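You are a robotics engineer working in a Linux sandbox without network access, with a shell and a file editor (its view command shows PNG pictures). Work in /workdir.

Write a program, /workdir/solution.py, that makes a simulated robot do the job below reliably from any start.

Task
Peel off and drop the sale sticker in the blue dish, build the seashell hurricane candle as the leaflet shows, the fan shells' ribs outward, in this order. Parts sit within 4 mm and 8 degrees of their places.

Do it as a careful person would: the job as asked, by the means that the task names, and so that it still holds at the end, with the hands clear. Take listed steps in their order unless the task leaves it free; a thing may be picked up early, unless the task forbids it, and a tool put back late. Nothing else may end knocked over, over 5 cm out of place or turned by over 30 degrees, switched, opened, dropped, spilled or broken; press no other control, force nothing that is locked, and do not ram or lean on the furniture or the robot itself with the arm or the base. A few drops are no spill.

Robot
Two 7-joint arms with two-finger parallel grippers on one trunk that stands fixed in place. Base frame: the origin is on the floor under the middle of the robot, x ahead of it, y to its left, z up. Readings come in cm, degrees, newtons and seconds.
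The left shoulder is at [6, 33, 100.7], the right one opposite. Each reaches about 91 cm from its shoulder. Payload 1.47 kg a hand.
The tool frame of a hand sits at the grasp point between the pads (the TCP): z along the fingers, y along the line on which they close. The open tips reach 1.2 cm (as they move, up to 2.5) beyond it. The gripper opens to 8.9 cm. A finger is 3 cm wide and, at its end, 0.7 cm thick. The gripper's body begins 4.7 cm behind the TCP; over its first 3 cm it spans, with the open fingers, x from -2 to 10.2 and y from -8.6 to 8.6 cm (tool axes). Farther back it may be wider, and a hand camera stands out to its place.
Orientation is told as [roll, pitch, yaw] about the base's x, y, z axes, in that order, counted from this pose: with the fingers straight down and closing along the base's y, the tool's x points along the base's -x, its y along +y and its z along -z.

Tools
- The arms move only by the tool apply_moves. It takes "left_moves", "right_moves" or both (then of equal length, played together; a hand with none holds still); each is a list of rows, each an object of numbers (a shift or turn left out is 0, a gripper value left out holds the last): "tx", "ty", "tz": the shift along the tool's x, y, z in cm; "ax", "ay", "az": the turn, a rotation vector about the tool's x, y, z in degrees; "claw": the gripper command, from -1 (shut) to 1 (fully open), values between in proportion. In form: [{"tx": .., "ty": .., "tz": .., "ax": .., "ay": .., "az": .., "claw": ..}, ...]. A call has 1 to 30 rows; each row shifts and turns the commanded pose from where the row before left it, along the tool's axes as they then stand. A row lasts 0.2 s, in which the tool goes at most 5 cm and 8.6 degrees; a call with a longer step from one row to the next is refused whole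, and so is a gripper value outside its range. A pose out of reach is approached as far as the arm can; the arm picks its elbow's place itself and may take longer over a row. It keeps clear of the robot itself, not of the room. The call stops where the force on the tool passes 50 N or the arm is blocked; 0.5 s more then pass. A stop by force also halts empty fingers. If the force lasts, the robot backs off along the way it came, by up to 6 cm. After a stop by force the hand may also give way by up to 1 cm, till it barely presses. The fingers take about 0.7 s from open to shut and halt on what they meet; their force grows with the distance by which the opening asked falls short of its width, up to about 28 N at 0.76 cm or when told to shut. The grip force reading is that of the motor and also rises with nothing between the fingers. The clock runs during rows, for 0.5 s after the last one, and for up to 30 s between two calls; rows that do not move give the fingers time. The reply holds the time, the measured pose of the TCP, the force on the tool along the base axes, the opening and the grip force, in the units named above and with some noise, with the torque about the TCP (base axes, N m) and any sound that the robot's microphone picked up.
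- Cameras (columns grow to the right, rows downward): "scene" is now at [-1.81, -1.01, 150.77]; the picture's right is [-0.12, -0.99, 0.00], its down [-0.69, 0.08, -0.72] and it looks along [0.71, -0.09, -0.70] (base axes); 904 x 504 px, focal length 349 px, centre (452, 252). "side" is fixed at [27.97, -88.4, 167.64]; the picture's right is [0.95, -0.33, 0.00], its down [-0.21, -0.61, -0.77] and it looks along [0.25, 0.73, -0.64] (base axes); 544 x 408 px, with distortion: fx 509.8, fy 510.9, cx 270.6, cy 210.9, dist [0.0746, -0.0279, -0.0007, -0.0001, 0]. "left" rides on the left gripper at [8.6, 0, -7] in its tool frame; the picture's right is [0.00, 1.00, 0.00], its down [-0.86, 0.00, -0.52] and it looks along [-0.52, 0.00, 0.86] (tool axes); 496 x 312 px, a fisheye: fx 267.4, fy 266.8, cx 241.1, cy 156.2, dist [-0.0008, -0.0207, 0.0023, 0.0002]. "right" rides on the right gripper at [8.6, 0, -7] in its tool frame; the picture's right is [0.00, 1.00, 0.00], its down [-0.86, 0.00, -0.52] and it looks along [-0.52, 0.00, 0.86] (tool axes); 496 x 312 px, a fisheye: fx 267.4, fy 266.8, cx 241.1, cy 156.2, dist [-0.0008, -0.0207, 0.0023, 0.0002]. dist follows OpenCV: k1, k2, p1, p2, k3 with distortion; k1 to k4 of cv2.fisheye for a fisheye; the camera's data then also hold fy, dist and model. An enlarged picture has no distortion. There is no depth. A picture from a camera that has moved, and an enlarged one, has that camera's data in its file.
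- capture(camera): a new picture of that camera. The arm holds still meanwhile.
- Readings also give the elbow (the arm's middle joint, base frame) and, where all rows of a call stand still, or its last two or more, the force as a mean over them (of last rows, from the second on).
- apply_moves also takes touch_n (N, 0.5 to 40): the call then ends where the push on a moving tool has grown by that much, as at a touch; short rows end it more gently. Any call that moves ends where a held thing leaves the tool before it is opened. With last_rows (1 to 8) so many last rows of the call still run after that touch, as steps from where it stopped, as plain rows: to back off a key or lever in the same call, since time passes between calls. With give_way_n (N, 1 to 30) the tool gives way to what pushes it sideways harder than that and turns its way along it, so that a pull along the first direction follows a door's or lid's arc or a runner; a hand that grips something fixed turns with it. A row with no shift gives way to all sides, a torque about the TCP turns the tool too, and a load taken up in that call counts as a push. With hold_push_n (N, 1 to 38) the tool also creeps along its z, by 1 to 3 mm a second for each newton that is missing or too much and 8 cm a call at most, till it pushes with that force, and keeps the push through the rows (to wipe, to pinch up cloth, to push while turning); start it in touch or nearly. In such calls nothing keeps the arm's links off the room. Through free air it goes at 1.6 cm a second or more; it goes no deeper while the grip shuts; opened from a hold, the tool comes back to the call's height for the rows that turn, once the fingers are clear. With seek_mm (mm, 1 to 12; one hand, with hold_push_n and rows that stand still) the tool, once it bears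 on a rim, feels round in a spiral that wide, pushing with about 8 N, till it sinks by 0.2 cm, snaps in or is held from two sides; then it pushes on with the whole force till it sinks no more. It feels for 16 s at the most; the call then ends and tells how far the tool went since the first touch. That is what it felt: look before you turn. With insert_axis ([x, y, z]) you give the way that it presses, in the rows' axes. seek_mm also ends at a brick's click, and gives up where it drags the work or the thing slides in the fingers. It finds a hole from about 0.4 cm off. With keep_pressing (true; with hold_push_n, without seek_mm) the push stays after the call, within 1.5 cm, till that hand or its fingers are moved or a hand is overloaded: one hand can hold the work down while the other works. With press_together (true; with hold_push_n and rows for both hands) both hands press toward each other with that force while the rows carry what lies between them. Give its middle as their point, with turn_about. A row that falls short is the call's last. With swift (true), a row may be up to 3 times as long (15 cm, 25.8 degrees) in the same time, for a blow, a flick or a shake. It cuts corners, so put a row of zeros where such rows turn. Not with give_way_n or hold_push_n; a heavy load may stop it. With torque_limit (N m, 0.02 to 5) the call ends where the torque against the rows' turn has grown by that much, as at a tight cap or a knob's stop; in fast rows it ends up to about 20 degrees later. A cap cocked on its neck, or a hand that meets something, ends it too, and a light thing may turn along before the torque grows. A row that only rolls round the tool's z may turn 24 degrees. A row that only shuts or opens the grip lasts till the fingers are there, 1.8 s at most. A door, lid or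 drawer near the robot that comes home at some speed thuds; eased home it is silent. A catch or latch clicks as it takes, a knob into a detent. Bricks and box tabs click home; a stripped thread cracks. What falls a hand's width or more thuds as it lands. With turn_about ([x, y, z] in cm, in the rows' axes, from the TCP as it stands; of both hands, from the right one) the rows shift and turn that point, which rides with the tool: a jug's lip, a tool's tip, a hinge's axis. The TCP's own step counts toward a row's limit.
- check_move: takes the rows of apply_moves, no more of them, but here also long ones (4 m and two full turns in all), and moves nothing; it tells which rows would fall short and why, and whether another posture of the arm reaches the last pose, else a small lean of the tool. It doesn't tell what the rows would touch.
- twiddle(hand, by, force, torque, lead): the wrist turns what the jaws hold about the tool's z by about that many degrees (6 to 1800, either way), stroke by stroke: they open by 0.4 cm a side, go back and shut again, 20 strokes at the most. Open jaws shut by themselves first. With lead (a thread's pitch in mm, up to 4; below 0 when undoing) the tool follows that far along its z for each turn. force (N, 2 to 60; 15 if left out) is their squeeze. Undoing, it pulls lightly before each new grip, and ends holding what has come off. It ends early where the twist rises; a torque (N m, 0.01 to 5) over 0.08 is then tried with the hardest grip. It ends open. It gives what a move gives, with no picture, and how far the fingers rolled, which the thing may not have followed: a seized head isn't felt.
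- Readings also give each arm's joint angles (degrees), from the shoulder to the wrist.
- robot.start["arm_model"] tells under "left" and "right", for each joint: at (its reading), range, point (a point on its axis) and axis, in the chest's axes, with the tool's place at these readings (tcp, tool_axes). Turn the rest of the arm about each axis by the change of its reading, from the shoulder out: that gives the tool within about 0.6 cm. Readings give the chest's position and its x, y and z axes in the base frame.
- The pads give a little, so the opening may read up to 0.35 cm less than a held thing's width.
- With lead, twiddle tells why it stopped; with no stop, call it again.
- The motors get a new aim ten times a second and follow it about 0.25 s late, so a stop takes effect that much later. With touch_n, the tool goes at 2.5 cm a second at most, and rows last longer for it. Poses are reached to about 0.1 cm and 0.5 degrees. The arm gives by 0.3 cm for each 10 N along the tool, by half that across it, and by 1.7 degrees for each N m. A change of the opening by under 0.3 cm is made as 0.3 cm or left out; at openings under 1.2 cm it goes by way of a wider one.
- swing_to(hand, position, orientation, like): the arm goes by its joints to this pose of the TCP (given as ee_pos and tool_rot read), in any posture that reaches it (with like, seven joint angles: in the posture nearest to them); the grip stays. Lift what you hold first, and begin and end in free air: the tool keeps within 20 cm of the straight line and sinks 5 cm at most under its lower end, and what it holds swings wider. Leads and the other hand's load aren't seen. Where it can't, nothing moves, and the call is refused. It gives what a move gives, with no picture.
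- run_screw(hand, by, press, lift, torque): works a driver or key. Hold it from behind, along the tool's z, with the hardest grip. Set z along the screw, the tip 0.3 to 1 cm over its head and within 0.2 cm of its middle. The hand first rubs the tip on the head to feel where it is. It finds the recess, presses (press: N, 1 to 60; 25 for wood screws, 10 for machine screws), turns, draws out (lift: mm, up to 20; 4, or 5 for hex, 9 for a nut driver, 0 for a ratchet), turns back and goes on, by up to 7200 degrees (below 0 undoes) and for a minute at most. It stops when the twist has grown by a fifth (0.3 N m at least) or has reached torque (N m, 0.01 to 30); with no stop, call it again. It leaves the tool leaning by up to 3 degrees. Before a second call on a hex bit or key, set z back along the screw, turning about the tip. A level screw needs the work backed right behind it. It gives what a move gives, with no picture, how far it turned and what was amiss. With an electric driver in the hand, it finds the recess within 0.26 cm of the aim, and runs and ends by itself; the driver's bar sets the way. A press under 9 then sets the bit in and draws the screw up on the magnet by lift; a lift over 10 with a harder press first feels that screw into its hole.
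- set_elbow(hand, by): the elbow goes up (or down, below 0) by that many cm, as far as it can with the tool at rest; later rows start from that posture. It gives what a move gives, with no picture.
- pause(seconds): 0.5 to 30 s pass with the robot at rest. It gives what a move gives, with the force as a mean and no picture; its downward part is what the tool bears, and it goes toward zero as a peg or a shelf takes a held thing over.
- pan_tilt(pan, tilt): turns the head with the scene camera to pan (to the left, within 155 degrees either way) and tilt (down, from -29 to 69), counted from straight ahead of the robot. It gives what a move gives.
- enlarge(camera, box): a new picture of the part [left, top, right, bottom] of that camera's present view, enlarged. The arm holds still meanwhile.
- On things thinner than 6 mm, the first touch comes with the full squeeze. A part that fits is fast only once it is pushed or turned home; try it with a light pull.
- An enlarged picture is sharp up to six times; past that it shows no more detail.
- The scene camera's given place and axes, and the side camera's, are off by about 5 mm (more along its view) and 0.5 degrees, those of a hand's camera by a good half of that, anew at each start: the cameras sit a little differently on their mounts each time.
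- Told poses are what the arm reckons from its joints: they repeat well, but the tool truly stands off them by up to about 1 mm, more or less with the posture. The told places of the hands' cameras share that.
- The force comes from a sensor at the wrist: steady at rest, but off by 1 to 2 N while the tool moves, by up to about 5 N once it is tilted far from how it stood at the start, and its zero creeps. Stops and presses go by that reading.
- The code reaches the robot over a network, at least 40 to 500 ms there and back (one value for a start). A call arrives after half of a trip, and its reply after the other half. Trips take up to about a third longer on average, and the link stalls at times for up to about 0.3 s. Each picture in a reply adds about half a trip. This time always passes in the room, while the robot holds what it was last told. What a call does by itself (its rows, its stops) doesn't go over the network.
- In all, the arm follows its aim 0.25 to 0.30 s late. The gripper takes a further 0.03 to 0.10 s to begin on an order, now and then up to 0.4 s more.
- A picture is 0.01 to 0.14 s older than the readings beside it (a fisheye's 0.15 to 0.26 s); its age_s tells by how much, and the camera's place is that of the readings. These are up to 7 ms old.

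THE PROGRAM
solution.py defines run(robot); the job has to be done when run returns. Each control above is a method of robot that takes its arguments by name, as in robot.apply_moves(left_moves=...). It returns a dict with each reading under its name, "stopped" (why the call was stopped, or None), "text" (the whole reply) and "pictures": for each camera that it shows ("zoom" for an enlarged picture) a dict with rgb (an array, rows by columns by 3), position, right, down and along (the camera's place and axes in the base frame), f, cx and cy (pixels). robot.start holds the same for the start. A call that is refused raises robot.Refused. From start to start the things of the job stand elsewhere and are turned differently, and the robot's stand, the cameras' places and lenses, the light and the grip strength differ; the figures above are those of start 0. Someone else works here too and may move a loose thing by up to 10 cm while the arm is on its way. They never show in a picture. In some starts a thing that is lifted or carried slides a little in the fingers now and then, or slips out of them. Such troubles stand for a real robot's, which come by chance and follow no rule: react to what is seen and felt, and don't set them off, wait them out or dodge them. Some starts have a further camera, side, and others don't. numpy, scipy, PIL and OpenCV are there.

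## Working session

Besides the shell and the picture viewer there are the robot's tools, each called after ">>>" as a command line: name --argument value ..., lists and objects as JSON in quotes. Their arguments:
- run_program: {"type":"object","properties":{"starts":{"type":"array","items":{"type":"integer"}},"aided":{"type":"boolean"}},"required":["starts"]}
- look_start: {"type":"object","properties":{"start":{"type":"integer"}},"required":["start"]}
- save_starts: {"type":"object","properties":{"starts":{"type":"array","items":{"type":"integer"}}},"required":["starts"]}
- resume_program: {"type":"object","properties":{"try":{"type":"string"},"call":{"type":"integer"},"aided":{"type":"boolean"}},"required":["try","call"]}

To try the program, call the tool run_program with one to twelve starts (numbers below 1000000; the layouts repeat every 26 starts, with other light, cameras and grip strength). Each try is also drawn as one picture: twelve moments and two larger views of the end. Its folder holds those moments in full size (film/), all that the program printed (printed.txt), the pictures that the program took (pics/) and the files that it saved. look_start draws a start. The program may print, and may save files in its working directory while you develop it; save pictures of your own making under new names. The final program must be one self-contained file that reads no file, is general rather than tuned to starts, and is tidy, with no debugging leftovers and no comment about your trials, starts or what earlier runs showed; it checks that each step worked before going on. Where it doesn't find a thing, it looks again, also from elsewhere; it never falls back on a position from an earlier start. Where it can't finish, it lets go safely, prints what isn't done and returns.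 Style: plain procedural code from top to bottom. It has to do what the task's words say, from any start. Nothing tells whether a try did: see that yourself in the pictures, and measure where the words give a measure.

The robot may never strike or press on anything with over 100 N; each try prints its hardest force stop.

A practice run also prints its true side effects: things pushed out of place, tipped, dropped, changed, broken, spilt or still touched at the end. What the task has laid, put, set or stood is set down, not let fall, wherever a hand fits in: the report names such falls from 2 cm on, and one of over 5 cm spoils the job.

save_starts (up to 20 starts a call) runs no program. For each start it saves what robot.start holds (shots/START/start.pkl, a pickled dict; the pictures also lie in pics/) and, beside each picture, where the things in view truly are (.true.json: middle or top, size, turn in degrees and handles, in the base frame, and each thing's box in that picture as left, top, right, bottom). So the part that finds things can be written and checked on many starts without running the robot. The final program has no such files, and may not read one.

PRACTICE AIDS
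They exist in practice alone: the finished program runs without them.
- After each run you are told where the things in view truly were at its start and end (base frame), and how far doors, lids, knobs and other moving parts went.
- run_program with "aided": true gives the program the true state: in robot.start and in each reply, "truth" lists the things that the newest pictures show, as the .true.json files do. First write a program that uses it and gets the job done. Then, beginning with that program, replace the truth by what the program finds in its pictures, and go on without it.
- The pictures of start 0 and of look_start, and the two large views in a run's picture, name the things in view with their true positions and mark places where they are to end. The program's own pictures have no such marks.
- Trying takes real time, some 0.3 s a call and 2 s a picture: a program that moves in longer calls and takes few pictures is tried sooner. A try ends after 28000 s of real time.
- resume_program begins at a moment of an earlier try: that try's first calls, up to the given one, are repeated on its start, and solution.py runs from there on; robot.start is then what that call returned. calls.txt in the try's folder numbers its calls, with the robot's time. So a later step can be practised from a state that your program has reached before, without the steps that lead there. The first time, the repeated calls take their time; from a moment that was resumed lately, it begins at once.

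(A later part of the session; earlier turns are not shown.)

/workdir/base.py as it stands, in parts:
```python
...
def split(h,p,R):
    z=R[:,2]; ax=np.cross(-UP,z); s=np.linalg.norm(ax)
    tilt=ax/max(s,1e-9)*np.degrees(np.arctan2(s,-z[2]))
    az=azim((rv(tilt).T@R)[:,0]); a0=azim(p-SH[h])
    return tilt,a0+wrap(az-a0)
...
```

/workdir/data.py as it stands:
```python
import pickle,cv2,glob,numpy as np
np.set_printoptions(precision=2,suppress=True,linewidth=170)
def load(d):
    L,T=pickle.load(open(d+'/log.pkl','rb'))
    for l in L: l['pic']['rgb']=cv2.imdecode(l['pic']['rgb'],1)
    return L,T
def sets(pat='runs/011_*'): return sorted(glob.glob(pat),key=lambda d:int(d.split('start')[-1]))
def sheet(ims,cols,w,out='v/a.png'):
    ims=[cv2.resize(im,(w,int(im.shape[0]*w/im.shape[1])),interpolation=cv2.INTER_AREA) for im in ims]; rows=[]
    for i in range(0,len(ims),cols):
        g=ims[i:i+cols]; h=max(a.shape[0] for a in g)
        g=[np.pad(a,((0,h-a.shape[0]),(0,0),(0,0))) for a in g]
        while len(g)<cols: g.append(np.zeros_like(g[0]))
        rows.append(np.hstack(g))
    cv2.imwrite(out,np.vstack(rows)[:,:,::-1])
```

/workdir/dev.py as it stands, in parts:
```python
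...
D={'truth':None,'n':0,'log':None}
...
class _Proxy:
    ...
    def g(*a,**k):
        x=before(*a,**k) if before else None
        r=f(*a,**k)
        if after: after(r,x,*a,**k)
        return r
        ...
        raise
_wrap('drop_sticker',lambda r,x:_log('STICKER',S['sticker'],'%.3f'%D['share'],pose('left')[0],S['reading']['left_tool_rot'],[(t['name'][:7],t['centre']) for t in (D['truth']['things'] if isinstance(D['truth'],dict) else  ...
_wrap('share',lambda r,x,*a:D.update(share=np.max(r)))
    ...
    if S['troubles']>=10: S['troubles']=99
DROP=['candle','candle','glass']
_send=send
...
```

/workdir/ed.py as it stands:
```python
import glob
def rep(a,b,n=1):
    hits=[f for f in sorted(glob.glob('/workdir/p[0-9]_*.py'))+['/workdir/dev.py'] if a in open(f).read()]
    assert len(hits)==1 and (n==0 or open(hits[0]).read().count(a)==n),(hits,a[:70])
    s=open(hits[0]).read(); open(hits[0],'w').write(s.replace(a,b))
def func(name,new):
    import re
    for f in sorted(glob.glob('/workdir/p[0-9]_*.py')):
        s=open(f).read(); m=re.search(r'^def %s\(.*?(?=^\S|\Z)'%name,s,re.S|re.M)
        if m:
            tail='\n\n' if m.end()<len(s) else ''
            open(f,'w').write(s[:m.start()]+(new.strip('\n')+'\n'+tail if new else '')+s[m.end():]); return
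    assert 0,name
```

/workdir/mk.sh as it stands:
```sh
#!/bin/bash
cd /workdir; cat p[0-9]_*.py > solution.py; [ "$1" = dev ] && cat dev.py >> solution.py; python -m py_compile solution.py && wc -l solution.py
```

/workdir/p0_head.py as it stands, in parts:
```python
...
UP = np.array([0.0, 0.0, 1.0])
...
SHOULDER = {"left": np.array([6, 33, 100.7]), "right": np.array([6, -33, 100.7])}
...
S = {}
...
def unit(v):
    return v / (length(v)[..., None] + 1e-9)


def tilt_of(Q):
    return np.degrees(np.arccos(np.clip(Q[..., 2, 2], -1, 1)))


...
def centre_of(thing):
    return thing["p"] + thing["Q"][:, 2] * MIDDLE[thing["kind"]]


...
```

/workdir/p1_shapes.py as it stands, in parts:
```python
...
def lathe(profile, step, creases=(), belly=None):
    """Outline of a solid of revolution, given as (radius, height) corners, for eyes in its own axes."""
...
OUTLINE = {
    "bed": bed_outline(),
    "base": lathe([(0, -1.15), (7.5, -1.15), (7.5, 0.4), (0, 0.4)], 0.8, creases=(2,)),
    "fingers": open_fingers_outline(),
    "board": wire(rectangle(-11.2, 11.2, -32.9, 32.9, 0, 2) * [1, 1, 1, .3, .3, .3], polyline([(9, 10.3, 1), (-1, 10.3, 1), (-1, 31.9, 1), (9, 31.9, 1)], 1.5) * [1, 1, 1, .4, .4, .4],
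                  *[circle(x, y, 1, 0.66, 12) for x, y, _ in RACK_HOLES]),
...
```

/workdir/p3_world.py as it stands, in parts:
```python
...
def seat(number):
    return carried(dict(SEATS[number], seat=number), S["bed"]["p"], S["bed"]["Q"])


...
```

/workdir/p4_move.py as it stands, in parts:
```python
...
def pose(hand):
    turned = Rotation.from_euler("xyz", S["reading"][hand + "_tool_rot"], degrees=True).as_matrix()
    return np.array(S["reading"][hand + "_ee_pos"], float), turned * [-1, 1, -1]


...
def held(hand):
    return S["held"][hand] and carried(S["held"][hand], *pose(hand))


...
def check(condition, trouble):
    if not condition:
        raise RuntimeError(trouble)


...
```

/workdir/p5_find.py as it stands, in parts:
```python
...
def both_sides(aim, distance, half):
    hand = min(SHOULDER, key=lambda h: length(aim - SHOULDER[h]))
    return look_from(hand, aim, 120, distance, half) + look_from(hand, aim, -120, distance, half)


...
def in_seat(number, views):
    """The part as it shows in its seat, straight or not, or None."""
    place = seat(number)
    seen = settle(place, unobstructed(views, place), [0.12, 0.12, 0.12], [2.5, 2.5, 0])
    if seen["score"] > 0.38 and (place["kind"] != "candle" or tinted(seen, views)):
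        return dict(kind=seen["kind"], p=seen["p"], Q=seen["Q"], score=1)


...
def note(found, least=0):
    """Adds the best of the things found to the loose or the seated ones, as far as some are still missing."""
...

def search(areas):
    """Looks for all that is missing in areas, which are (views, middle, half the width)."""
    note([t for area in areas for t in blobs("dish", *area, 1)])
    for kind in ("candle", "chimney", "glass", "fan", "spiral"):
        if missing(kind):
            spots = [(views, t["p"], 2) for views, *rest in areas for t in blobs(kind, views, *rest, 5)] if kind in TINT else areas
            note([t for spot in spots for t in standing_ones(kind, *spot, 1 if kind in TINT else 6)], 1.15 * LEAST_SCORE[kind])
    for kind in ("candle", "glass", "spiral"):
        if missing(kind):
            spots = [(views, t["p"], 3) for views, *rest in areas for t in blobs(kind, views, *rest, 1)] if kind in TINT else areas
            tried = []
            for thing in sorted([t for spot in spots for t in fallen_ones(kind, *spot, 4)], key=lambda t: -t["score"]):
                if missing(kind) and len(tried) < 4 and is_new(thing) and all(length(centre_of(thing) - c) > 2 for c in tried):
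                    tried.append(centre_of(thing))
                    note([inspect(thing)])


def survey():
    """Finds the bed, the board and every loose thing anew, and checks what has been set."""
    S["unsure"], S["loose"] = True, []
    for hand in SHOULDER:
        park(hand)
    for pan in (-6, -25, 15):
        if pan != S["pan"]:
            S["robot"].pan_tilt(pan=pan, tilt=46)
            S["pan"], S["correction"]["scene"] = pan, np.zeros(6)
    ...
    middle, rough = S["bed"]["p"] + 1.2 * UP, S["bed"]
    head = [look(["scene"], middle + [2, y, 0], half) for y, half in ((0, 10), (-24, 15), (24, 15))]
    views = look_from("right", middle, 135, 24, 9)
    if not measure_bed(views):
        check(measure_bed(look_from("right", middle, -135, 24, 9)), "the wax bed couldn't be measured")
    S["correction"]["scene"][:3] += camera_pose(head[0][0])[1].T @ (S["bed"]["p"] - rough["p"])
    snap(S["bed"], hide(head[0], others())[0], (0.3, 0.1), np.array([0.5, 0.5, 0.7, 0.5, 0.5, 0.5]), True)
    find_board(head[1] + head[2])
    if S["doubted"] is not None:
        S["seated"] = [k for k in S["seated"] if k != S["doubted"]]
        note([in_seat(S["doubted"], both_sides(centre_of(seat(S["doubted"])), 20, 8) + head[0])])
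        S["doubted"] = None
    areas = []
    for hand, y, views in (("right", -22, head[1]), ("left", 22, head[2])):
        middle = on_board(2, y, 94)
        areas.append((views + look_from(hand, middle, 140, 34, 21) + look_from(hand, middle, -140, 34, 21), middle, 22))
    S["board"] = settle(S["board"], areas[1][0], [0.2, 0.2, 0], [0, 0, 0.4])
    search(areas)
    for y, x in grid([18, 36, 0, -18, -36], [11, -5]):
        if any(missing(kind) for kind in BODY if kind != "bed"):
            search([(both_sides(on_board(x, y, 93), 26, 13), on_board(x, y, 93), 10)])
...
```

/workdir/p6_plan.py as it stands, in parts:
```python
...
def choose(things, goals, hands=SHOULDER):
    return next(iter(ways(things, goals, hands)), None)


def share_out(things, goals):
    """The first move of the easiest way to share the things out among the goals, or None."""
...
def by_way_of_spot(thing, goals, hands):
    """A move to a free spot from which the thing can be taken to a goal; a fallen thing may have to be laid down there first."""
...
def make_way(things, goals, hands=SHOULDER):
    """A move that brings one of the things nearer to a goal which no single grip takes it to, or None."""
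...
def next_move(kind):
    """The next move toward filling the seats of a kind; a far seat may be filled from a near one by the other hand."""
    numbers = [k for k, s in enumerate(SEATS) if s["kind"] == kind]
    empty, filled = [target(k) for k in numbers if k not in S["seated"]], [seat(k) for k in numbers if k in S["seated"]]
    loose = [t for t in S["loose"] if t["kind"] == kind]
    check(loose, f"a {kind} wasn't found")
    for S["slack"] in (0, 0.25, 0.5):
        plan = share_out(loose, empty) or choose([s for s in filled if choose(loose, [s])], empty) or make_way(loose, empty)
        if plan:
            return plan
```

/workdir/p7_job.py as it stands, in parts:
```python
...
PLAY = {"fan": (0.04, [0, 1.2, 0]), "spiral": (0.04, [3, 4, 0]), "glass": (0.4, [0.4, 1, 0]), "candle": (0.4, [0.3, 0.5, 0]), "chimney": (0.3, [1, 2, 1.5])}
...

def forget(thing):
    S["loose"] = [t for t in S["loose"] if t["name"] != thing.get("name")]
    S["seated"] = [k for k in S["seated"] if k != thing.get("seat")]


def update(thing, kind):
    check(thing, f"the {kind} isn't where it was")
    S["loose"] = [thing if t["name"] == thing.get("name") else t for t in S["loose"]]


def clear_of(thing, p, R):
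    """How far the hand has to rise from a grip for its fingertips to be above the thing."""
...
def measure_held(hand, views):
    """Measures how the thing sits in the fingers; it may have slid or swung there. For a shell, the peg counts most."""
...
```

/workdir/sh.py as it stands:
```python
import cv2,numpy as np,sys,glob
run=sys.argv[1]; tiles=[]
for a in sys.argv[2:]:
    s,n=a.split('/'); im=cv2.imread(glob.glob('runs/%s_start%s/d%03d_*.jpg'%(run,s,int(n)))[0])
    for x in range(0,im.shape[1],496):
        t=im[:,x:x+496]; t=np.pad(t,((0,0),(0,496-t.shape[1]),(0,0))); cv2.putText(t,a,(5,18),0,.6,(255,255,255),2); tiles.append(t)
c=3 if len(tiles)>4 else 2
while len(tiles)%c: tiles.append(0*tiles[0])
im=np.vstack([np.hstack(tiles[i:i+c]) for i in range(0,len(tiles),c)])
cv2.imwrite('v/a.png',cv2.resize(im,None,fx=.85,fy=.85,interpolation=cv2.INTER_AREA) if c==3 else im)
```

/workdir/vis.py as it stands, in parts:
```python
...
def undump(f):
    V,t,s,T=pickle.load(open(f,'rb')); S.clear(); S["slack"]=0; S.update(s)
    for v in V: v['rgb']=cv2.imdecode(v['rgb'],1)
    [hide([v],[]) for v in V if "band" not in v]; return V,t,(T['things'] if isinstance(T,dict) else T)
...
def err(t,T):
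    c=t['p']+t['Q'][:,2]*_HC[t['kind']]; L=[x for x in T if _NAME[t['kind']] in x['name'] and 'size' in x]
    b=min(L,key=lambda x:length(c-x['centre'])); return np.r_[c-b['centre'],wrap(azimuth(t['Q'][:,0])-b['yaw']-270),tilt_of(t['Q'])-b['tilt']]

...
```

```bash
cd /workdir && cat > t32.py <<'E'
from vis import *
import re,sys
for d in sorted(sum([glob.glob('runs/%s_start*'%r) for r in sys.argv[1:]],[])):
    L=open(d+'/log.txt').read().split('\n'); I=[i for i,l in enumerate(L) if 'in_seat 9 True' in l]
    if not I: continue
    i=I[-1]; V,t,T=undump(d+'/d%03d_in.pkl'%int(L[i].split('#')[1])); g=lambda k:np.array([x for x in T if k in x['name'] and 'size' in x][0]['centre'])
    hand=V[0]['camera']; R=pose(hand)[1]; A=np.array([unit(R[:,0]*[1,1,0]),R[:,1],UP]).T
    j=[l for l in L[:i] if 'jaws' in l][-1]; lo=[l for l in L[:i] if 'lower' in l][-1]; pk=[l for l in L[:i] if 'PICK' in l][-1]
    print(d[5:],hand[0],'c-bed',((g('orange candle')-g('wax bed'))@A)[:2],'g-bed',((g('small glass')-g('wax bed'))@A)[:2],'seen',(np.array(re.search(r'off \[(.*?)\]',L[i])[1].split(),float)@A)[:2],'bederr',((S['bed']['p']-g('wax bed'))@A)[:2],re.search(r'foot.*? t\S+',j)[0],lo[13:45],pk.split('(')[1][:16])
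E
python t32.py 021 022 024
```

```text
021_start12 r c-bed [0.   0.02] g-bed [ 0.03 -0.09] seen [ 0.19 -0.02] bederr [-0.07 -0.06] foot 94.89 err[ 0.01 -0.05  0.04] t0/4  True high -0.21 0, 5.6, 0, 0.5, 
021_start13 r c-bed [-0.22  0.04] g-bed [ 0.   -0.01] seen [-0.26  0.03] bederr [ 0.12 -0.03] foot 94.70 err[ 0.05 -0.17  0.05] t0/0  True high -0.40 0, 5.6, 0, 0.5, 
021_start16 r c-bed [0.29 0.12] g-bed [ 0.03 -0.06] seen [0.34 0.13] bederr [ 0.03 -0.01] foot 94.82 err[ 0.03 -0.12  0.07] t0/4  True high -0.28 0, 5.6, 0, 0.5, 
021_start17 r c-bed [ 0.21 -0.18] g-bed [0.08 0.  ] seen [ 0.2  -0.09] bederr [ 0.01 -0.06] foot 94.83 err[ 0.03 -0.06 -0.02] t0/4  True high -0.27 0, 5.6, 0, 0.5, 
021_start22 r c-bed [0.32 0.03] g-bed [0.   0.01] seen [ 0.25 -0.03] bederr [0.08 0.03] foot 94.78 err[ 0.03 -0.03 -0.17] t0/3  True high -0.32 0, 5.6, 0, 0.5, 
021_start8 r c-bed [ 0.22 -0.04] g-bed [ 0.12 -0.07] seen [0.27 0.04] bederr [ 0.08 -0.13] foot 94.73 err[ 0.07 -0.05 -0.02] t0/4  True high -0.37 0, 5.6, 0, 0.5, 
022_start27 l c-bed [0.39 0.14] g-bed [0.09 0.06] seen [0.37 0.  ] bederr [0.06 0.01] foot 94.68 err[ 0.25  0.15 -0.17] t0/1  True high -0.42 0, 5.6, 0, 0.5, 
022_start28 r c-bed [0.29 0.11] g-bed [-0.03  0.12] seen [0.31 0.05] bederr [ 0.09 -0.02] foot 94.75 err[ 0.06 -0.11  0.1 ] t0/4  True high -0.35 0, 5.6, 0, 0.5, 
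022_start30 r c-bed [ 0.25 -0.24] g-bed [0.08 0.02] seen [ 0.26 -0.19] bederr [ 0.09 -0.02] foot 94.85 err[-0.07  0.09  0.  ] t0/1  True high -0.25 0, 5.6, 0, 0.5, 
022_start31 r c-bed [0.29 0.04] g-bed [-0.03  0.06] seen [0.32 0.06] bederr [0.02 0.05] foot 94.72 err[-0.04 -0.05 -0.03] t0/4  True high -0.38 0, 5.6, 0, 0.5, 
022_start32 l c-bed [0.07 0.19] g-bed [0.   0.05] seen [0.06 0.11] bederr [0.12 0.02] foot 94.92 err[ 0.01 -0.17  0.07] t0/4  True high -0.18 0, 5.6, 0, 0.5, 
022_start33 r c-bed [ 0.21 -0.09] g-bed [ 0.   -0.01] seen [ 0.29 -0.1 ] bederr [ 0.03 -0.  ] foot 94.87 err[-0.02  0.01  0.02] t0/1  True high -0.23 0, 5.6, 0, 0.5, 
022_start36 l c-bed [ 0.34 -0.1 ] g-bed [ 0.03 -0.09] seen [0.34 0.04] bederr [ 0.04 -0.15] foot 94.77 err[ 0.04 -0.06  0.12] t0/3  True high -0.33 0, 5.6, 0, 0.5, 
022_start40 r c-bed [ 0.32 -0.02] g-bed [0. 0.] seen [ 0.28 -0.01] bederr [ 0.1  -0.04] foot 95.19 err[-0.01 -0.1   0.04] t0/4  True high 0.09 z102.04 F[0.4 0. 0, 5.6, 0, 0.9, 
022_start45 r c-bed [ 0.12 -0.06] g-bed [-0.1  -0.01] seen [ 0.2  -0.14] bederr [-0.08  0.01] foot 94.82 err[ 0.05 -0.02  0.07] t0/4  True high -0.28 0, 5.6, 0, 0.5, 
022_start49 l c-bed [0.31 0.1 ] g-bed [0.09 0.08] seen [0.4  0.06] bederr [-0.01 -0.03] foot 94.82 err[ 0.12  0.02 -0.03] t0/5  True high -0.28 0, 5.6, 0, 0.5, 
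022_start50 r c-bed [ 0.08 -0.08] g-bed [ 0.08 -0.07] seen [ 0.08 -0.08] bederr [-0.02  0.04] foot 94.79 err[0.13 0.05 0.14] t0/4  True high -0.31 z102.05 F[1.2 0 0, 5.6, 0, 0.5, 
022_start51 r c-bed [ 0.21 -0.11] g-bed [ 0.07 -0.1 ] seen [0.28 0.03] bederr [ 0.05 -0.03] foot 94.73 err[-0.01  0.03  0.08] t0/1  True high -0.37 0, 5.6, 0, 0.5, 
024_start54 l c-bed [-0.14  0.29] g-bed [0.1  0.01] seen [-0.16  0.13] bederr [-0.03  0.04] foot 94.82 err[-0.02 -0.03  0.07] t1/0  True high -0.28 0, 5.6, 0, 0.2, 
024_start56 l c-bed [-0.22 -0.09] g-bed [0.03 0.07] seen [-0.23 -0.1 ] bederr [0.   0.01] foot 95.21 err[-0.06 -0.06  0.06] t0/4  True high 0.11 z102.36 F[0.3 0. 0, 5.2, 0, 0.3, 
024_start58 l c-bed [0.36 0.02] g-bed [ 0.14 -0.  ] seen [ 0.32 -0.01] bederr [-0.   -0.11] foot 95.32 err[ 0.32  0.14 -0.03] t0/2  True high 0.22 z102.46 F[-0.5   0, 5.2, 0, 0.3, 
024_start59 l c-bed [-0.1   0.04] g-bed [-0.03 -0.09] seen [-0.07  0.08] bederr [-0.    0.02] foot 95.44 err[ 0.01 -0.02  0.19] t0/1  True high 0.34 z102.47 F[ 0.1 - 0, 5.2, 0, 0.3, 
024_start72 r c-bed [ 0.31 -0.01] g-bed [ 0.02 -0.09] seen [0.3  0.04] bederr [ 0.11 -0.04] foot 95.08 err[-0.04  0.02  0.13] t0/1  True high -0.02 z102.03 F[-0.6  0, 5.6, 0, 0.9, 
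024_start73 r c-bed [-0.02  0.11] g-bed [0.   0.01] seen [0.01 0.06] bederr [-0.18  0.01] foot 95.16 err[-0.03  0.18  0.01] t0/1  True high 0.06 z102.40 F[1.1 1. 0, 5.2, 0, 0.3, 
```

```bash
cd /workdir && for s in 27 28 31 36 40 49; do grep -A14 "PICK.*candle" runs/022_start$s/log.txt | grep "held\|jaws\|lower\|sight" | cut -c1-150; echo; done
```

```text
 635   sight candle 0.73 0.73 moved 0.06 err[0.11 0.04 0.05] t0/0 #66
 640   sight candle 0.75 0.75 moved 0.05 err[0.06 0.03 0.05] t0/0 #67
 642   jaws left 0 -> 4.37  F [-0.1, -0.1, 3.0]
 652   held 0.57 before err[-0.07  0.02 -0.02] t0/0 after err[-0.2  -0.    0.05] t0/0 #68
 658   held 0.66 before err[-0.2  -0.04  0.11] t0/0 after err[-0.27 -0.03  0.17] t1/0 #69
 666   lower  True high -0.42
 667   jaws left 5.9 -> 5.88 foot 94.68 err[ 0.25  0.15 -0.17] t0/1 F [0.2, 0.3, 0.5]
 685   sight chimney 0.65 0.65 moved 0.11 err[ 0.1  -0.04 -0.07] t1/0 #71
 691   sight chimney 0.58 0.58 moved 0.03 err[ 0.11 -0.01 -0.1 ] t0/0 #72
 693   jaws right 0 -> 0.53  F [0.2, -0.9, -0.3]
 701   held 0.56 before err[ 0.07 -0.23  0.02] t0/1 after err[ 0.06 -0.14  0.06] t1/1 #73
 708   held 0.52 before err[ 0.05 -0.15  0.  ] t0/0 after err[ 0.06 -0.05 -0.06] t0/0 #74

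 673   sight candle 0.68 0.68 moved 0.06 err[ 0.06 -0.    0.05] t0/0 #70
 678   sight candle 0.63 0.63 moved 0.03 err[ 0.03 -0.01  0.05] t0/0 #71
 680   jaws right 0 -> 4.35  F [-0.4, -0.1, -0.7]
 686   held 0.46 before err[-0.04  0.01  0.01] t0/0 after err[ 0.05 -0.03 -0.1 ] t2/0 #72
 692   held 0.58 before err[ 0.04 -0.   -0.06] t0/2 after err[ 0.07 -0.01 -0.09] t1/2 #73
 698   lower  True high -0.35
 700   jaws right 5.9 -> 5.89 foot 94.75 err[ 0.06 -0.11  0.1 ] t0/4 F [-0.5, 0.0, -0.2]
 711   sight chimney 0.70 0.70 moved 0.12 err[-0.04 -0.17 -0.17] t1/0 #75
 716   sight chimney 0.61 0.61 moved 0.13 err[-0.1  -0.1  -0.09] t1/0 #76
 718   jaws right 0 -> 0.52  F [-1.6, 0.4, -0.7]
 730   held 0.50 before err[ 0.16 -0.13  0.07] t0/1 after err[ 0.1  -0.14  0.07] t1/1 #77

 591   sight candle 0.66 0.66 moved 0.10 err[ 0.   -0.01  0.05] t0/0 #59
 596   sight candle 0.65 0.65 moved 0.00 err[-0.   -0.01  0.05] t0/0 #60
 598   jaws right 0 -> 4.4  F [-0.5, -0.2, -0.7]
 606   held 0.48 before err[ 0.02 -0.02 -0.01] t0/0 after err[ 0.21 -0.02 -0.21] t7/0 #61
 611   held 0.54 before err[ 0.21 -0.   -0.16] t0/7 after err[0.03 0.02 0.01] t3/7 #62
 618   lower  True high -0.38
 619   jaws right 5.9 -> 5.92 foot 94.72 err[-0.04 -0.05 -0.03] t0/4 F [-0.3, -0.2, -0.8]
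 629   sight chimney 0.59 0.59 moved 0.08 err[-0.14 -0.01  0.08] t8/8 #64
 635   sight chimney 0.50 0.50 moved 0.08 err[-0.07 -0.05  0.03] t8/8 #65
 637   jaws right 0 -> 0.56  F [-0.3, -1.0, -0.6]
 645   held 0.51 before err[ 0.05 -0.18 -0.09] t0/1 after err[-0.04 -0.04  0.03] t1/1 #67

 906   sight candle 0.71 0.71 moved 0.09 err[0.05 0.03 0.05] t0/0 #76
 912   sight candle 0.71 0.71 moved 0.04 err[0.02 0.01 0.05] t0/0 #77
 915   jaws left 0 -> 4.45  F [0.0, -0.6, 0.3]
 924   held 0.52 before err[-0.08 -0.01 -0.03] t0/0 after err[ 0.12 -0.06 -0.22] t4/0 #78
 931   held 0.61 before err[ 0.18 -0.09 -0.23] t0/4 after err[ 0.1  -0.07 -0.11] t0/4 #79
 939   lower  True high -0.33
 940   jaws left 5.9 -> 5.97 foot 94.77 err[ 0.04 -0.06  0.12] t0/3 F [0.0, -0.4, 0.0]
 959   sight chimney 0.61 0.61 moved 0.09 err[ 0.01 -0.02 -0.01] t1/0 #81
 965   sight chimney 0.53 0.53 moved 0.12 err[-0.08 -0.07  0.02] t1/0 #82
 968   jaws right 0 -> 0.51  F [0.1, 0.4, 0.4]
 977   held 0.50 before err[-0.01 -0.15 -0.11] t1/1 after err[ 0.01 -0.11  0.04] t1/1 #84

 610   sight candle 0.85 0.85 moved 0.06 err[-0.04 -0.01  0.05] t0/0 #58
 615   sight candle 0.83 0.83 moved 0.03 err[-0.01  0.    0.05] t0/0 #59
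 618   jaws right 0 -> 4.45  F [0.7, 1.4, 0.6]
 628   held 0.49 before err[-0.03 -0.01 -0.05] t0/0 after err[ 0.03 -0.04 -0.1 ] t4/0 #60
 634   held 0.61 before err[ 0.12 -0.05 -0.04] t0/3 after err[ 0.13 -0.05 -0.06] t0/3 #61
 642   lower  True high 0.09 z102.04 F[0.4 0.9 0.7]
 643   jaws right 5.9 -> 5.96 foot 95.19 err[-0.01 -0.1   0.04] t0/4 F [0.6, 0.7, 0.5]
 653   sight chimney 0.65 0.65 moved 0.06 err[-0.06  0.01  0.  ] t10/10 #63
 660   sight chimney 0.55 0.54 moved 0.05 err[-0.    0.02 -0.02] t10/10 #64
 662   jaws right 0 -> 0.56  F [0.5, 1.6, 0.6]
 670   held 0.56 before err[-0.02 -0.23 -0.05] t0/0 after err[ 0.03 -0.1   0.08] t1/0 #66

 876   sight candle 0.69 0.69 moved 0.19 err[-0.03  0.02  0.05] t0/0 #69
 882   sight candle 0.70 0.70 moved 0.03 err[-0.04 -0.    0.05] t0/0 #70
 886   jaws left 0 -> 4.48  F [0.7, -0.5, 0.6]
 897   held 0.63 before err[-0.08 -0.07  0.  ] t0/0 after err[-0.1  -0.08  0.01] t4/0 #71
 905   held 0.71 before err[-0.11 -0.09  0.04] t0/4 after err[-0.11 -0.07  0.04] t0/4 #72
 913   lower  True high -0.28
 914   jaws left 5.9 -> 5.88 foot 94.82 err[ 0.12  0.02 -0.03] t0/5 F [0.3, -0.2, 0.3]
 936   sight chimney 0.58 0.58 moved 0.20 err[-0.02 -0.09  0.03] t0/0 #74
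 943   sight chimney 0.54 0.54 moved 0.06 err[ 0.05 -0.11  0.07] t0/0 #75
 946   jaws right 0 -> 0.52  F [0.2, -0.3, 0.2]
 954   held 0.50 before err[ 0.06 -0.15 -0.17] t0/1 after err[-0.04 -0.05 -0.  ] t1/1 #76
 963   held 0.50 before err[-0.09 -0.09  0.04] t0/0 after err[-0.    0.07  0.01] t1/0 #77
```

```bash
cd /workdir && python sh.py 022 31/61 36/78 49/71
```

```text
(no output)
```

View /workdir/v/a.png

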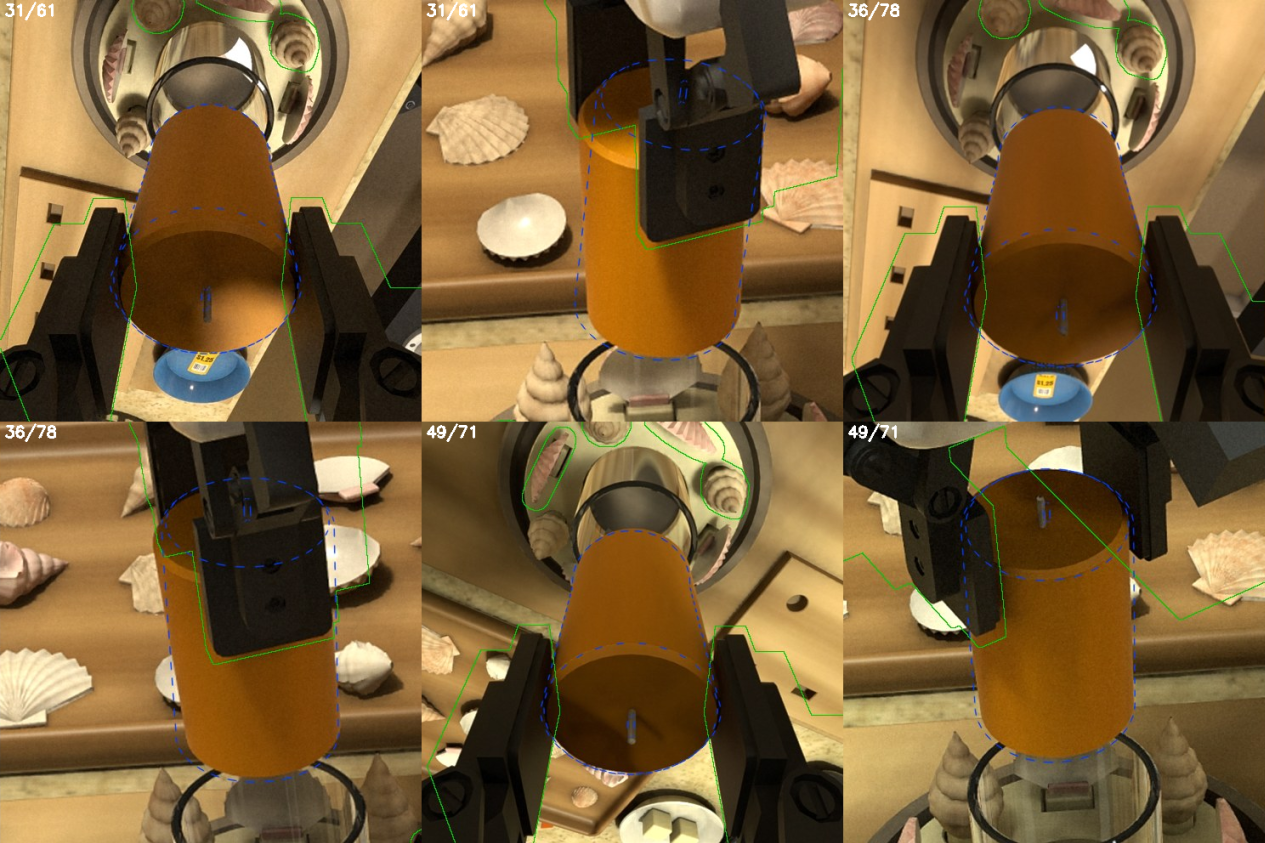

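```bash
cd /workdir && cat > t33.py <<'E'
from vis import *
import re,sys
cases=[]
for d in sorted(glob.glob('runs/022_start*'))[::1]:
    L=open(d+'/log.txt').read().split('PICK')
    l=[x for x in L if ' candle ' in x.split('\n')[0]][-1]; n=int(re.search(r'held.*#(\d+)',l)[1])
    V,(h,x),T=undump(d+'/d%03d_held.pkl'%n); cases.append((V,h,x,T,dict(S)))
def trial(R,c,ch,H,cre,twist):
    OUTLINE['candle']=lathe([(0,0),(R-c,0),(R,ch),(R,H-ch),(R-c,H),(.08,H),(.08,7.5),(0,7.5)],.5,creases=cre); out=[]
    for V,h,x,T,s in cases:
        S.update(s); S['held']={h:dict(x)}; PLAY['candle']=(.4,twist); t=held(h); p,Rr=pose(h)
        measure_held(h,V); t=held(h); e=err(t,T); out.append(np.r_[t['score'],e[:3]@Rr,np.degrees(t['Q'][:,2]@Rr)[:2]])
    out=np.array(out); print(R,c,ch,H,cre,twist,'mean',out.mean(0),'sd',out.std(0)[1:],flush=True)
A=[(2.22,.12,.13,6.85,(4,)),(2.22,.2,.2,6.85,(3,4)),(2.2,.2,.2,6.85,(3,4)),(2.2,.25,.25,6.85,(3,4)),(2.2,.2,.2,6.75,(3,4)),(2.2,.2,.2,6.95,(3,4)),(2.25,.2,.2,6.8,(3,4)),(2.2,.2,.2,6.8,(4,)),(2.17,.2,.2,6.8,(3,4)),(2.2,.15,.15,6.8,(3,4))]
for a in A[int(sys.argv[1])::2]: trial(*a,[.3,.5,0])
E
python t33.py 0 > o1.txt & python t33.py 1 > o2.txt; wait; cat o1.txt o2.txt
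```

```text
2.22 0.12 0.13 6.85 (4,) [0.3, 0.5, 0] mean [ 0.64 -0.01 -0.02 -0.05  0.28 -0.06] sd [0.07 0.04 0.05 0.26 0.23]
2.2 0.2 0.2 6.85 (3, 4) [0.3, 0.5, 0] mean [ 0.64 -0.01 -0.   -0.05  0.39  0.  ] sd [0.05 0.04 0.04 0.39 0.26]
2.2 0.2 0.2 6.75 (3, 4) [0.3, 0.5, 0] mean [ 0.65 -0.01  0.   -0.13  0.46  0.01] sd [0.04 0.04 0.04 0.23 0.24]
2.25 0.2 0.2 6.8 (3, 4) [0.3, 0.5, 0] mean [ 0.62 -0.02 -0.01 -0.09  0.33 -0.04] sd [0.05 0.04 0.03 0.2  0.27]
2.17 0.2 0.2 6.8 (3, 4) [0.3, 0.5, 0] mean [ 0.65 -0.02 -0.   -0.12  0.15 -0.05] sd [0.06 0.03 0.04 0.68 0.26]
2.22 0.2 0.2 6.85 (3, 4) [0.3, 0.5, 0] mean [ 0.64 -0.01 -0.01 -0.05  0.44 -0.  ] sd [0.05 0.04 0.04 0.25 0.29]
2.2 0.25 0.25 6.85 (3, 4) [0.3, 0.5, 0] mean [ 0.62 -0.03 -0.   -0.08  0.14 -0.1 ] sd [0.06 0.04 0.04 0.46 0.25]
2.2 0.2 0.2 6.95 (3, 4) [0.3, 0.5, 0] mean [ 0.61 -0.   -0.01  0.01  0.34 -0.03] sd [0.06 0.04 0.05 0.55 0.28]
2.2 0.2 0.2 6.8 (4,) [0.3, 0.5, 0] mean [ 0.68 -0.02 -0.   -0.1   0.31 -0.02] sd [0.05 0.04 0.04 0.44 0.29]
2.2 0.15 0.15 6.8 (3, 4) [0.3, 0.5, 0] mean [ 0.65 -0.   -0.01 -0.07  0.4  -0.03] sd [0.05 0.04 0.04 0.25 0.25]
```

```bash
cd /workdir && grep -h "^PLAY\|\"candle\": lathe" runs/022_start27/solution.py runs/023_start41/solution.py | cut -c1-200; python t32.py 023; for s in 72 58; do tac runs/024_start$s/log.txt | grep -m1 -B12 "PICK.*candle" | tac | grep "PICK\|held\|jaws\|lower\|sight\|in_seat" | cut -c1-150; echo; done
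```

```text
    "candle": lathe([(0, 0), (2.25, 0), (2.25, 6.72), (2.12, 6.85), (0.08, 6.85), (0.08, 7.5), (0, 7.5)], 0.5, creases=(3,)),
PLAY = {"fan": (0.04, [1.5, 1.2, 0.5]), "spiral": (0.04, [3, 4, 0]), "glass": (0.4, [0.7, 3, 0]), "candle": (0.4, [0.7, 3, 0]), "chimney": (0.3, [1, 2, 1.5])}
    "candle": lathe([(0, 0), (2.22, 0), (2.22, 6.72), (2.1, 6.85), (0.08, 6.85), (0.08, 7.5), (0, 7.5)], 0.5, creases=(3,)),
PLAY = {"fan": (0.04, [0, 1.2, 0]), "spiral": (0.04, [3, 4, 0]), "glass": (0.4, [0.4, 1, 0]), "candle": (0.4, [0.3, 0.5, 0]), "chimney": (0.3, [1, 2, 1.5])}
023_start41 l c-bed [ 0.1 -0.1] g-bed [0.02 0.04] seen [ 0.06 -0.08] bederr [0.01 0.02] foot 94.71 err[ 0.06 -0.08  0.06] t0/1  True high -0.39 0, 5.6, 0, 0.5, 
023_start44 l c-bed [0.2 0. ] g-bed [-0.1 -0. ] seen [ 0.16 -0.05] bederr [0.1  0.02] foot 94.72 err[-0.03 -0.05  0.07] t0/0  True high -0.38 0, 5.6, 0, 0.5, 
023_start46 r c-bed [-0.1  -0.02] g-bed [0. 0.] seen [-0.26  0.09] bederr [-0.03 -0.02] foot 95.05 err[-0.01  0.11  0.6 ] t0/176  True high -0.05 z102.35 F[-0.3  0, 5.6, 0, 0.5, 
023_start52 l c-bed [ 0.05 -0.23] g-bed [ 0.07 -0.13] seen [ 0.03 -0.12] bederr [ 0.04 -0.12] foot 94.82 err[-0.09 -0.09 -0.23] t0/1  True high -0.28 0, 5.6, 0, 0.9, 
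023_start55 l c-bed [ 0.14 -0.  ] g-bed [-0.   -0.14] seen [0.19 0.03] bederr [-0.02  0.1 ] foot 94.86 err[-0.1   0.03 -0.09] t0/1  True high -0.24 0, 5.6, 0, 0.9, 
 946 PICK call 642 right candle  [ 51.3 -14.5  96. ] tilt 0 -> 9 side 45 (0, 5.6, 0, 0.9, 0) cost 2.7
 953   sight candle 0.87 0.87 moved 0.31 err[-0.04 -0.05  0.05] t0/0 #87
 957   sight candle 0.77 0.77 moved 0.02 err[-0.04 -0.03  0.05] t0/0 #88
 959   jaws right 0 -> 4.41  F [-0.4, -0.3, -0.1]
 968   held 0.63 before err[ 0.04 -0.02 -0.04] t0/0 after err[ 0.06 -0.   -0.12] t0/0 #90
 973   held 0.68 before err[-0.   -0.01 -0.05] t0/0 after err[-0.01 -0.   -0.04] t0/0 #91
 980   lower  True high -0.02 z102.03 F[-0.6 -0.1  0.4]
 981   jaws right 5.9 -> 5.93 foot 95.08 err[-0.04  0.02  0.13] t0/1 F [-0.4, 0.0, -0.4]
 985   in_seat 9 True True 0.70 off [ 0.03 -0.3   0.04] tilt 2 seat err[-0.04  0.2  -0.05] t0/0 #92
 985 PICK call 675 right chimney  [ 63.9 -36.8  99.7] tilt 9 -> 10 side 45 (-6.25, 10.6, 0, 1.4, 0) cost -0.8
 992   sight chimney 0.69 0.69 moved 0.09 err[-0.04 -0.07 -0.05] t8/9 #93
 997   sight chimney 0.57 0.57 moved 0.07 err[-0.06 -0.03  0.01] t9/9 #94

 894 PICK call 621 left candle  [46.3 15.2 94.6] tilt 89 -> 9 side 180 (0, 5.2, 0, 0.3, 30) cost 16.0
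 904   sight candle 0.95 0.95 moved 0.45 err[-0.08 -0.06 -0.2 ] t88/89 #81
 909   sight candle 0.73 0.73 moved 0.13 err[-0.07  0.03 -0.1 ] t89/89 #82
 911   jaws left 0 -> 4.4  F [0.7, -0.2, 0.6]
 923   held 0.57 before err[-0.17  0.   -0.05] t0/2 after err[-0.18 -0.06  0.02] t1/2 #83
 928   held 0.66 before err[-0.23 -0.02 -0.03] t0/1 after err[-0.31  0.02  0.14] t0/1 #84
 935   lower  True high 0.22 z102.46 F[-0.5  0.5  0.6]
 936   jaws left 5.9 -> 5.92 foot 95.32 err[ 0.32  0.14 -0.03] t0/2 F [-0.1, 0.0, 0.3]
 940   in_seat 9 True True 0.74 off [-0.27 -0.17  0.06] tilt 1 seat err[ 0.35  0.11 -0.05] t0/0 #85
 940 PICK call 656 right chimney  [ 61.2 -34.9  99.8] tilt 8 -> 10 side 30 (6.25, 10.6, 0, 1.4, 0) cost 0.2
 957   sight chimney 0.61 0.61 moved 0.20 err[ 0.06 -0.13 -0.12] t9/8 #86
 963   sight chimney 0.55 0.55 moved 0.12 err[-0.03 -0.08 -0.07] t8/8 #87
 965   jaws right 0 -> 0.52  F [-0.9, 0.7, 0.3]
```

```bash
cd /workdir && cat > e7.py <<'E'
from ed import *
rep('''    for S["slack"] in (0, 0.25, 0.5):
        plan = share_out(loose, empty) or choose([s for s in filled if choose(loose, [s])], empty) or make_way(loose, empty)
''','''    toppled = kind in ("glass", "candle") and tilt_of(loose[0]["Q"]) > 30
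    for slack in (0, 0.25, 0.5):
        S["slack"] = slack
        plan = toppled and by_way_of_spot(loose[0], empty, SHOULDER)
        plan = plan or share_out(loose, empty) or choose([s for s in filled if choose(loose, [s])], empty) or make_way(loose, empty)
''')
rep('''    if S["doubted"] is not None:
        S["seated"] = [k for k in S["seated"] if k != S["doubted"]]
        note([in_seat(S["doubted"], both_sides(centre_of(seat(S["doubted"])), 20, 8) + head[0])])
        S["doubted"] = None
''','''    if S["doubted"] is not None:
        recheck(S["doubted"], both_sides(centre_of(seat(S["doubted"])), 20, 8) + head[0])
        S["doubted"] = None
''')
rep('''def survey():''','''def recheck(number, views):
    """Looks whether a part is in its seat after a mishap. A glass that isn't may have fallen on the shells."""
    forget(seat(number))
    note([in_seat(number, views)])
    if number == 8 and 8 not in S["seated"]:
        for shell in range(8):
            recheck(shell, views)


def survey():''')
rep('''def forget(thing):
    S["loose"] = [t for t in S["loose"] if t["name"] != thing.get("name")]
    S["seated"] = [k for k in S["seated"] if k != thing.get("seat")]


def update(thing, kind):
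    check(thing, f"the {kind} isn't where it was")
    S["loose"] = [thing if t["name"] == thing.get("name") else t for t in S["loose"]]


''','')
rep('''def search(areas):''','''def forget(thing):
    S["loose"] = [t for t in S["loose"] if t["name"] != thing.get("name")]
    S["seated"] = [k for k in S["seated"] if k != thing.get("seat")]


def update(thing, kind):
    check(thing, f"the {kind} isn't where it was")
    S["loose"] = [thing if t["name"] == thing.get("name") else t for t in S["loose"]]


def search(areas):''')
rep("DROP=['candle','candle','glass']","DROP=[]")
rep("[(t['name'][:7],t['centre']) for t in (D['truth']['things'] if isinstance(D['truth'],dict) else D['truth'] or [])","[(t['name'][:7],t['centre']) for t in (D['truth']['things'] if isinstance(D['truth'],dict) else D['truth'] or [])")
E
python e7.py && ./mk.sh dev; python off.py 3 9 13 | cut -c1-260; cp -r /workdir/p[0-9]_*.py /tmp/
```

```text
1789 solution.py
3 R:gl>air/12(5) L:fa>2(1) L:fa>3(1) L:fa>0(1) L:fa>1(1) R:sp>4(1) L:sp>5(1) L:sp>7(1) L:sp>6/12(4) R:gl>8(4) R:ca>9(3) R:ch>10(0) 9s
9 R:gl>air/24(8) L:fa>2(1) R:fa>1/12(5) L:fa>3(7) R:fa>0/12(9) L:sp>6(1) L:sp>5(2) R:sp>4/12(5) R:sp~47>7(11) R:gl>8(4) R:ca>9(3) R:ch>10(0) 7s
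13 R:gl>air/12(6) L:fa>0(1) L:fa>2(1) L:fa>3(1) L:fa>1/24(10) L:sp>5(1) L:sp>4(1) L:sp>6(1) L:sp~65>spot/-48(15) L:sp>7(1) L:gl>8(4) L:ca>9(3) R:ch>10(0) 17s
```

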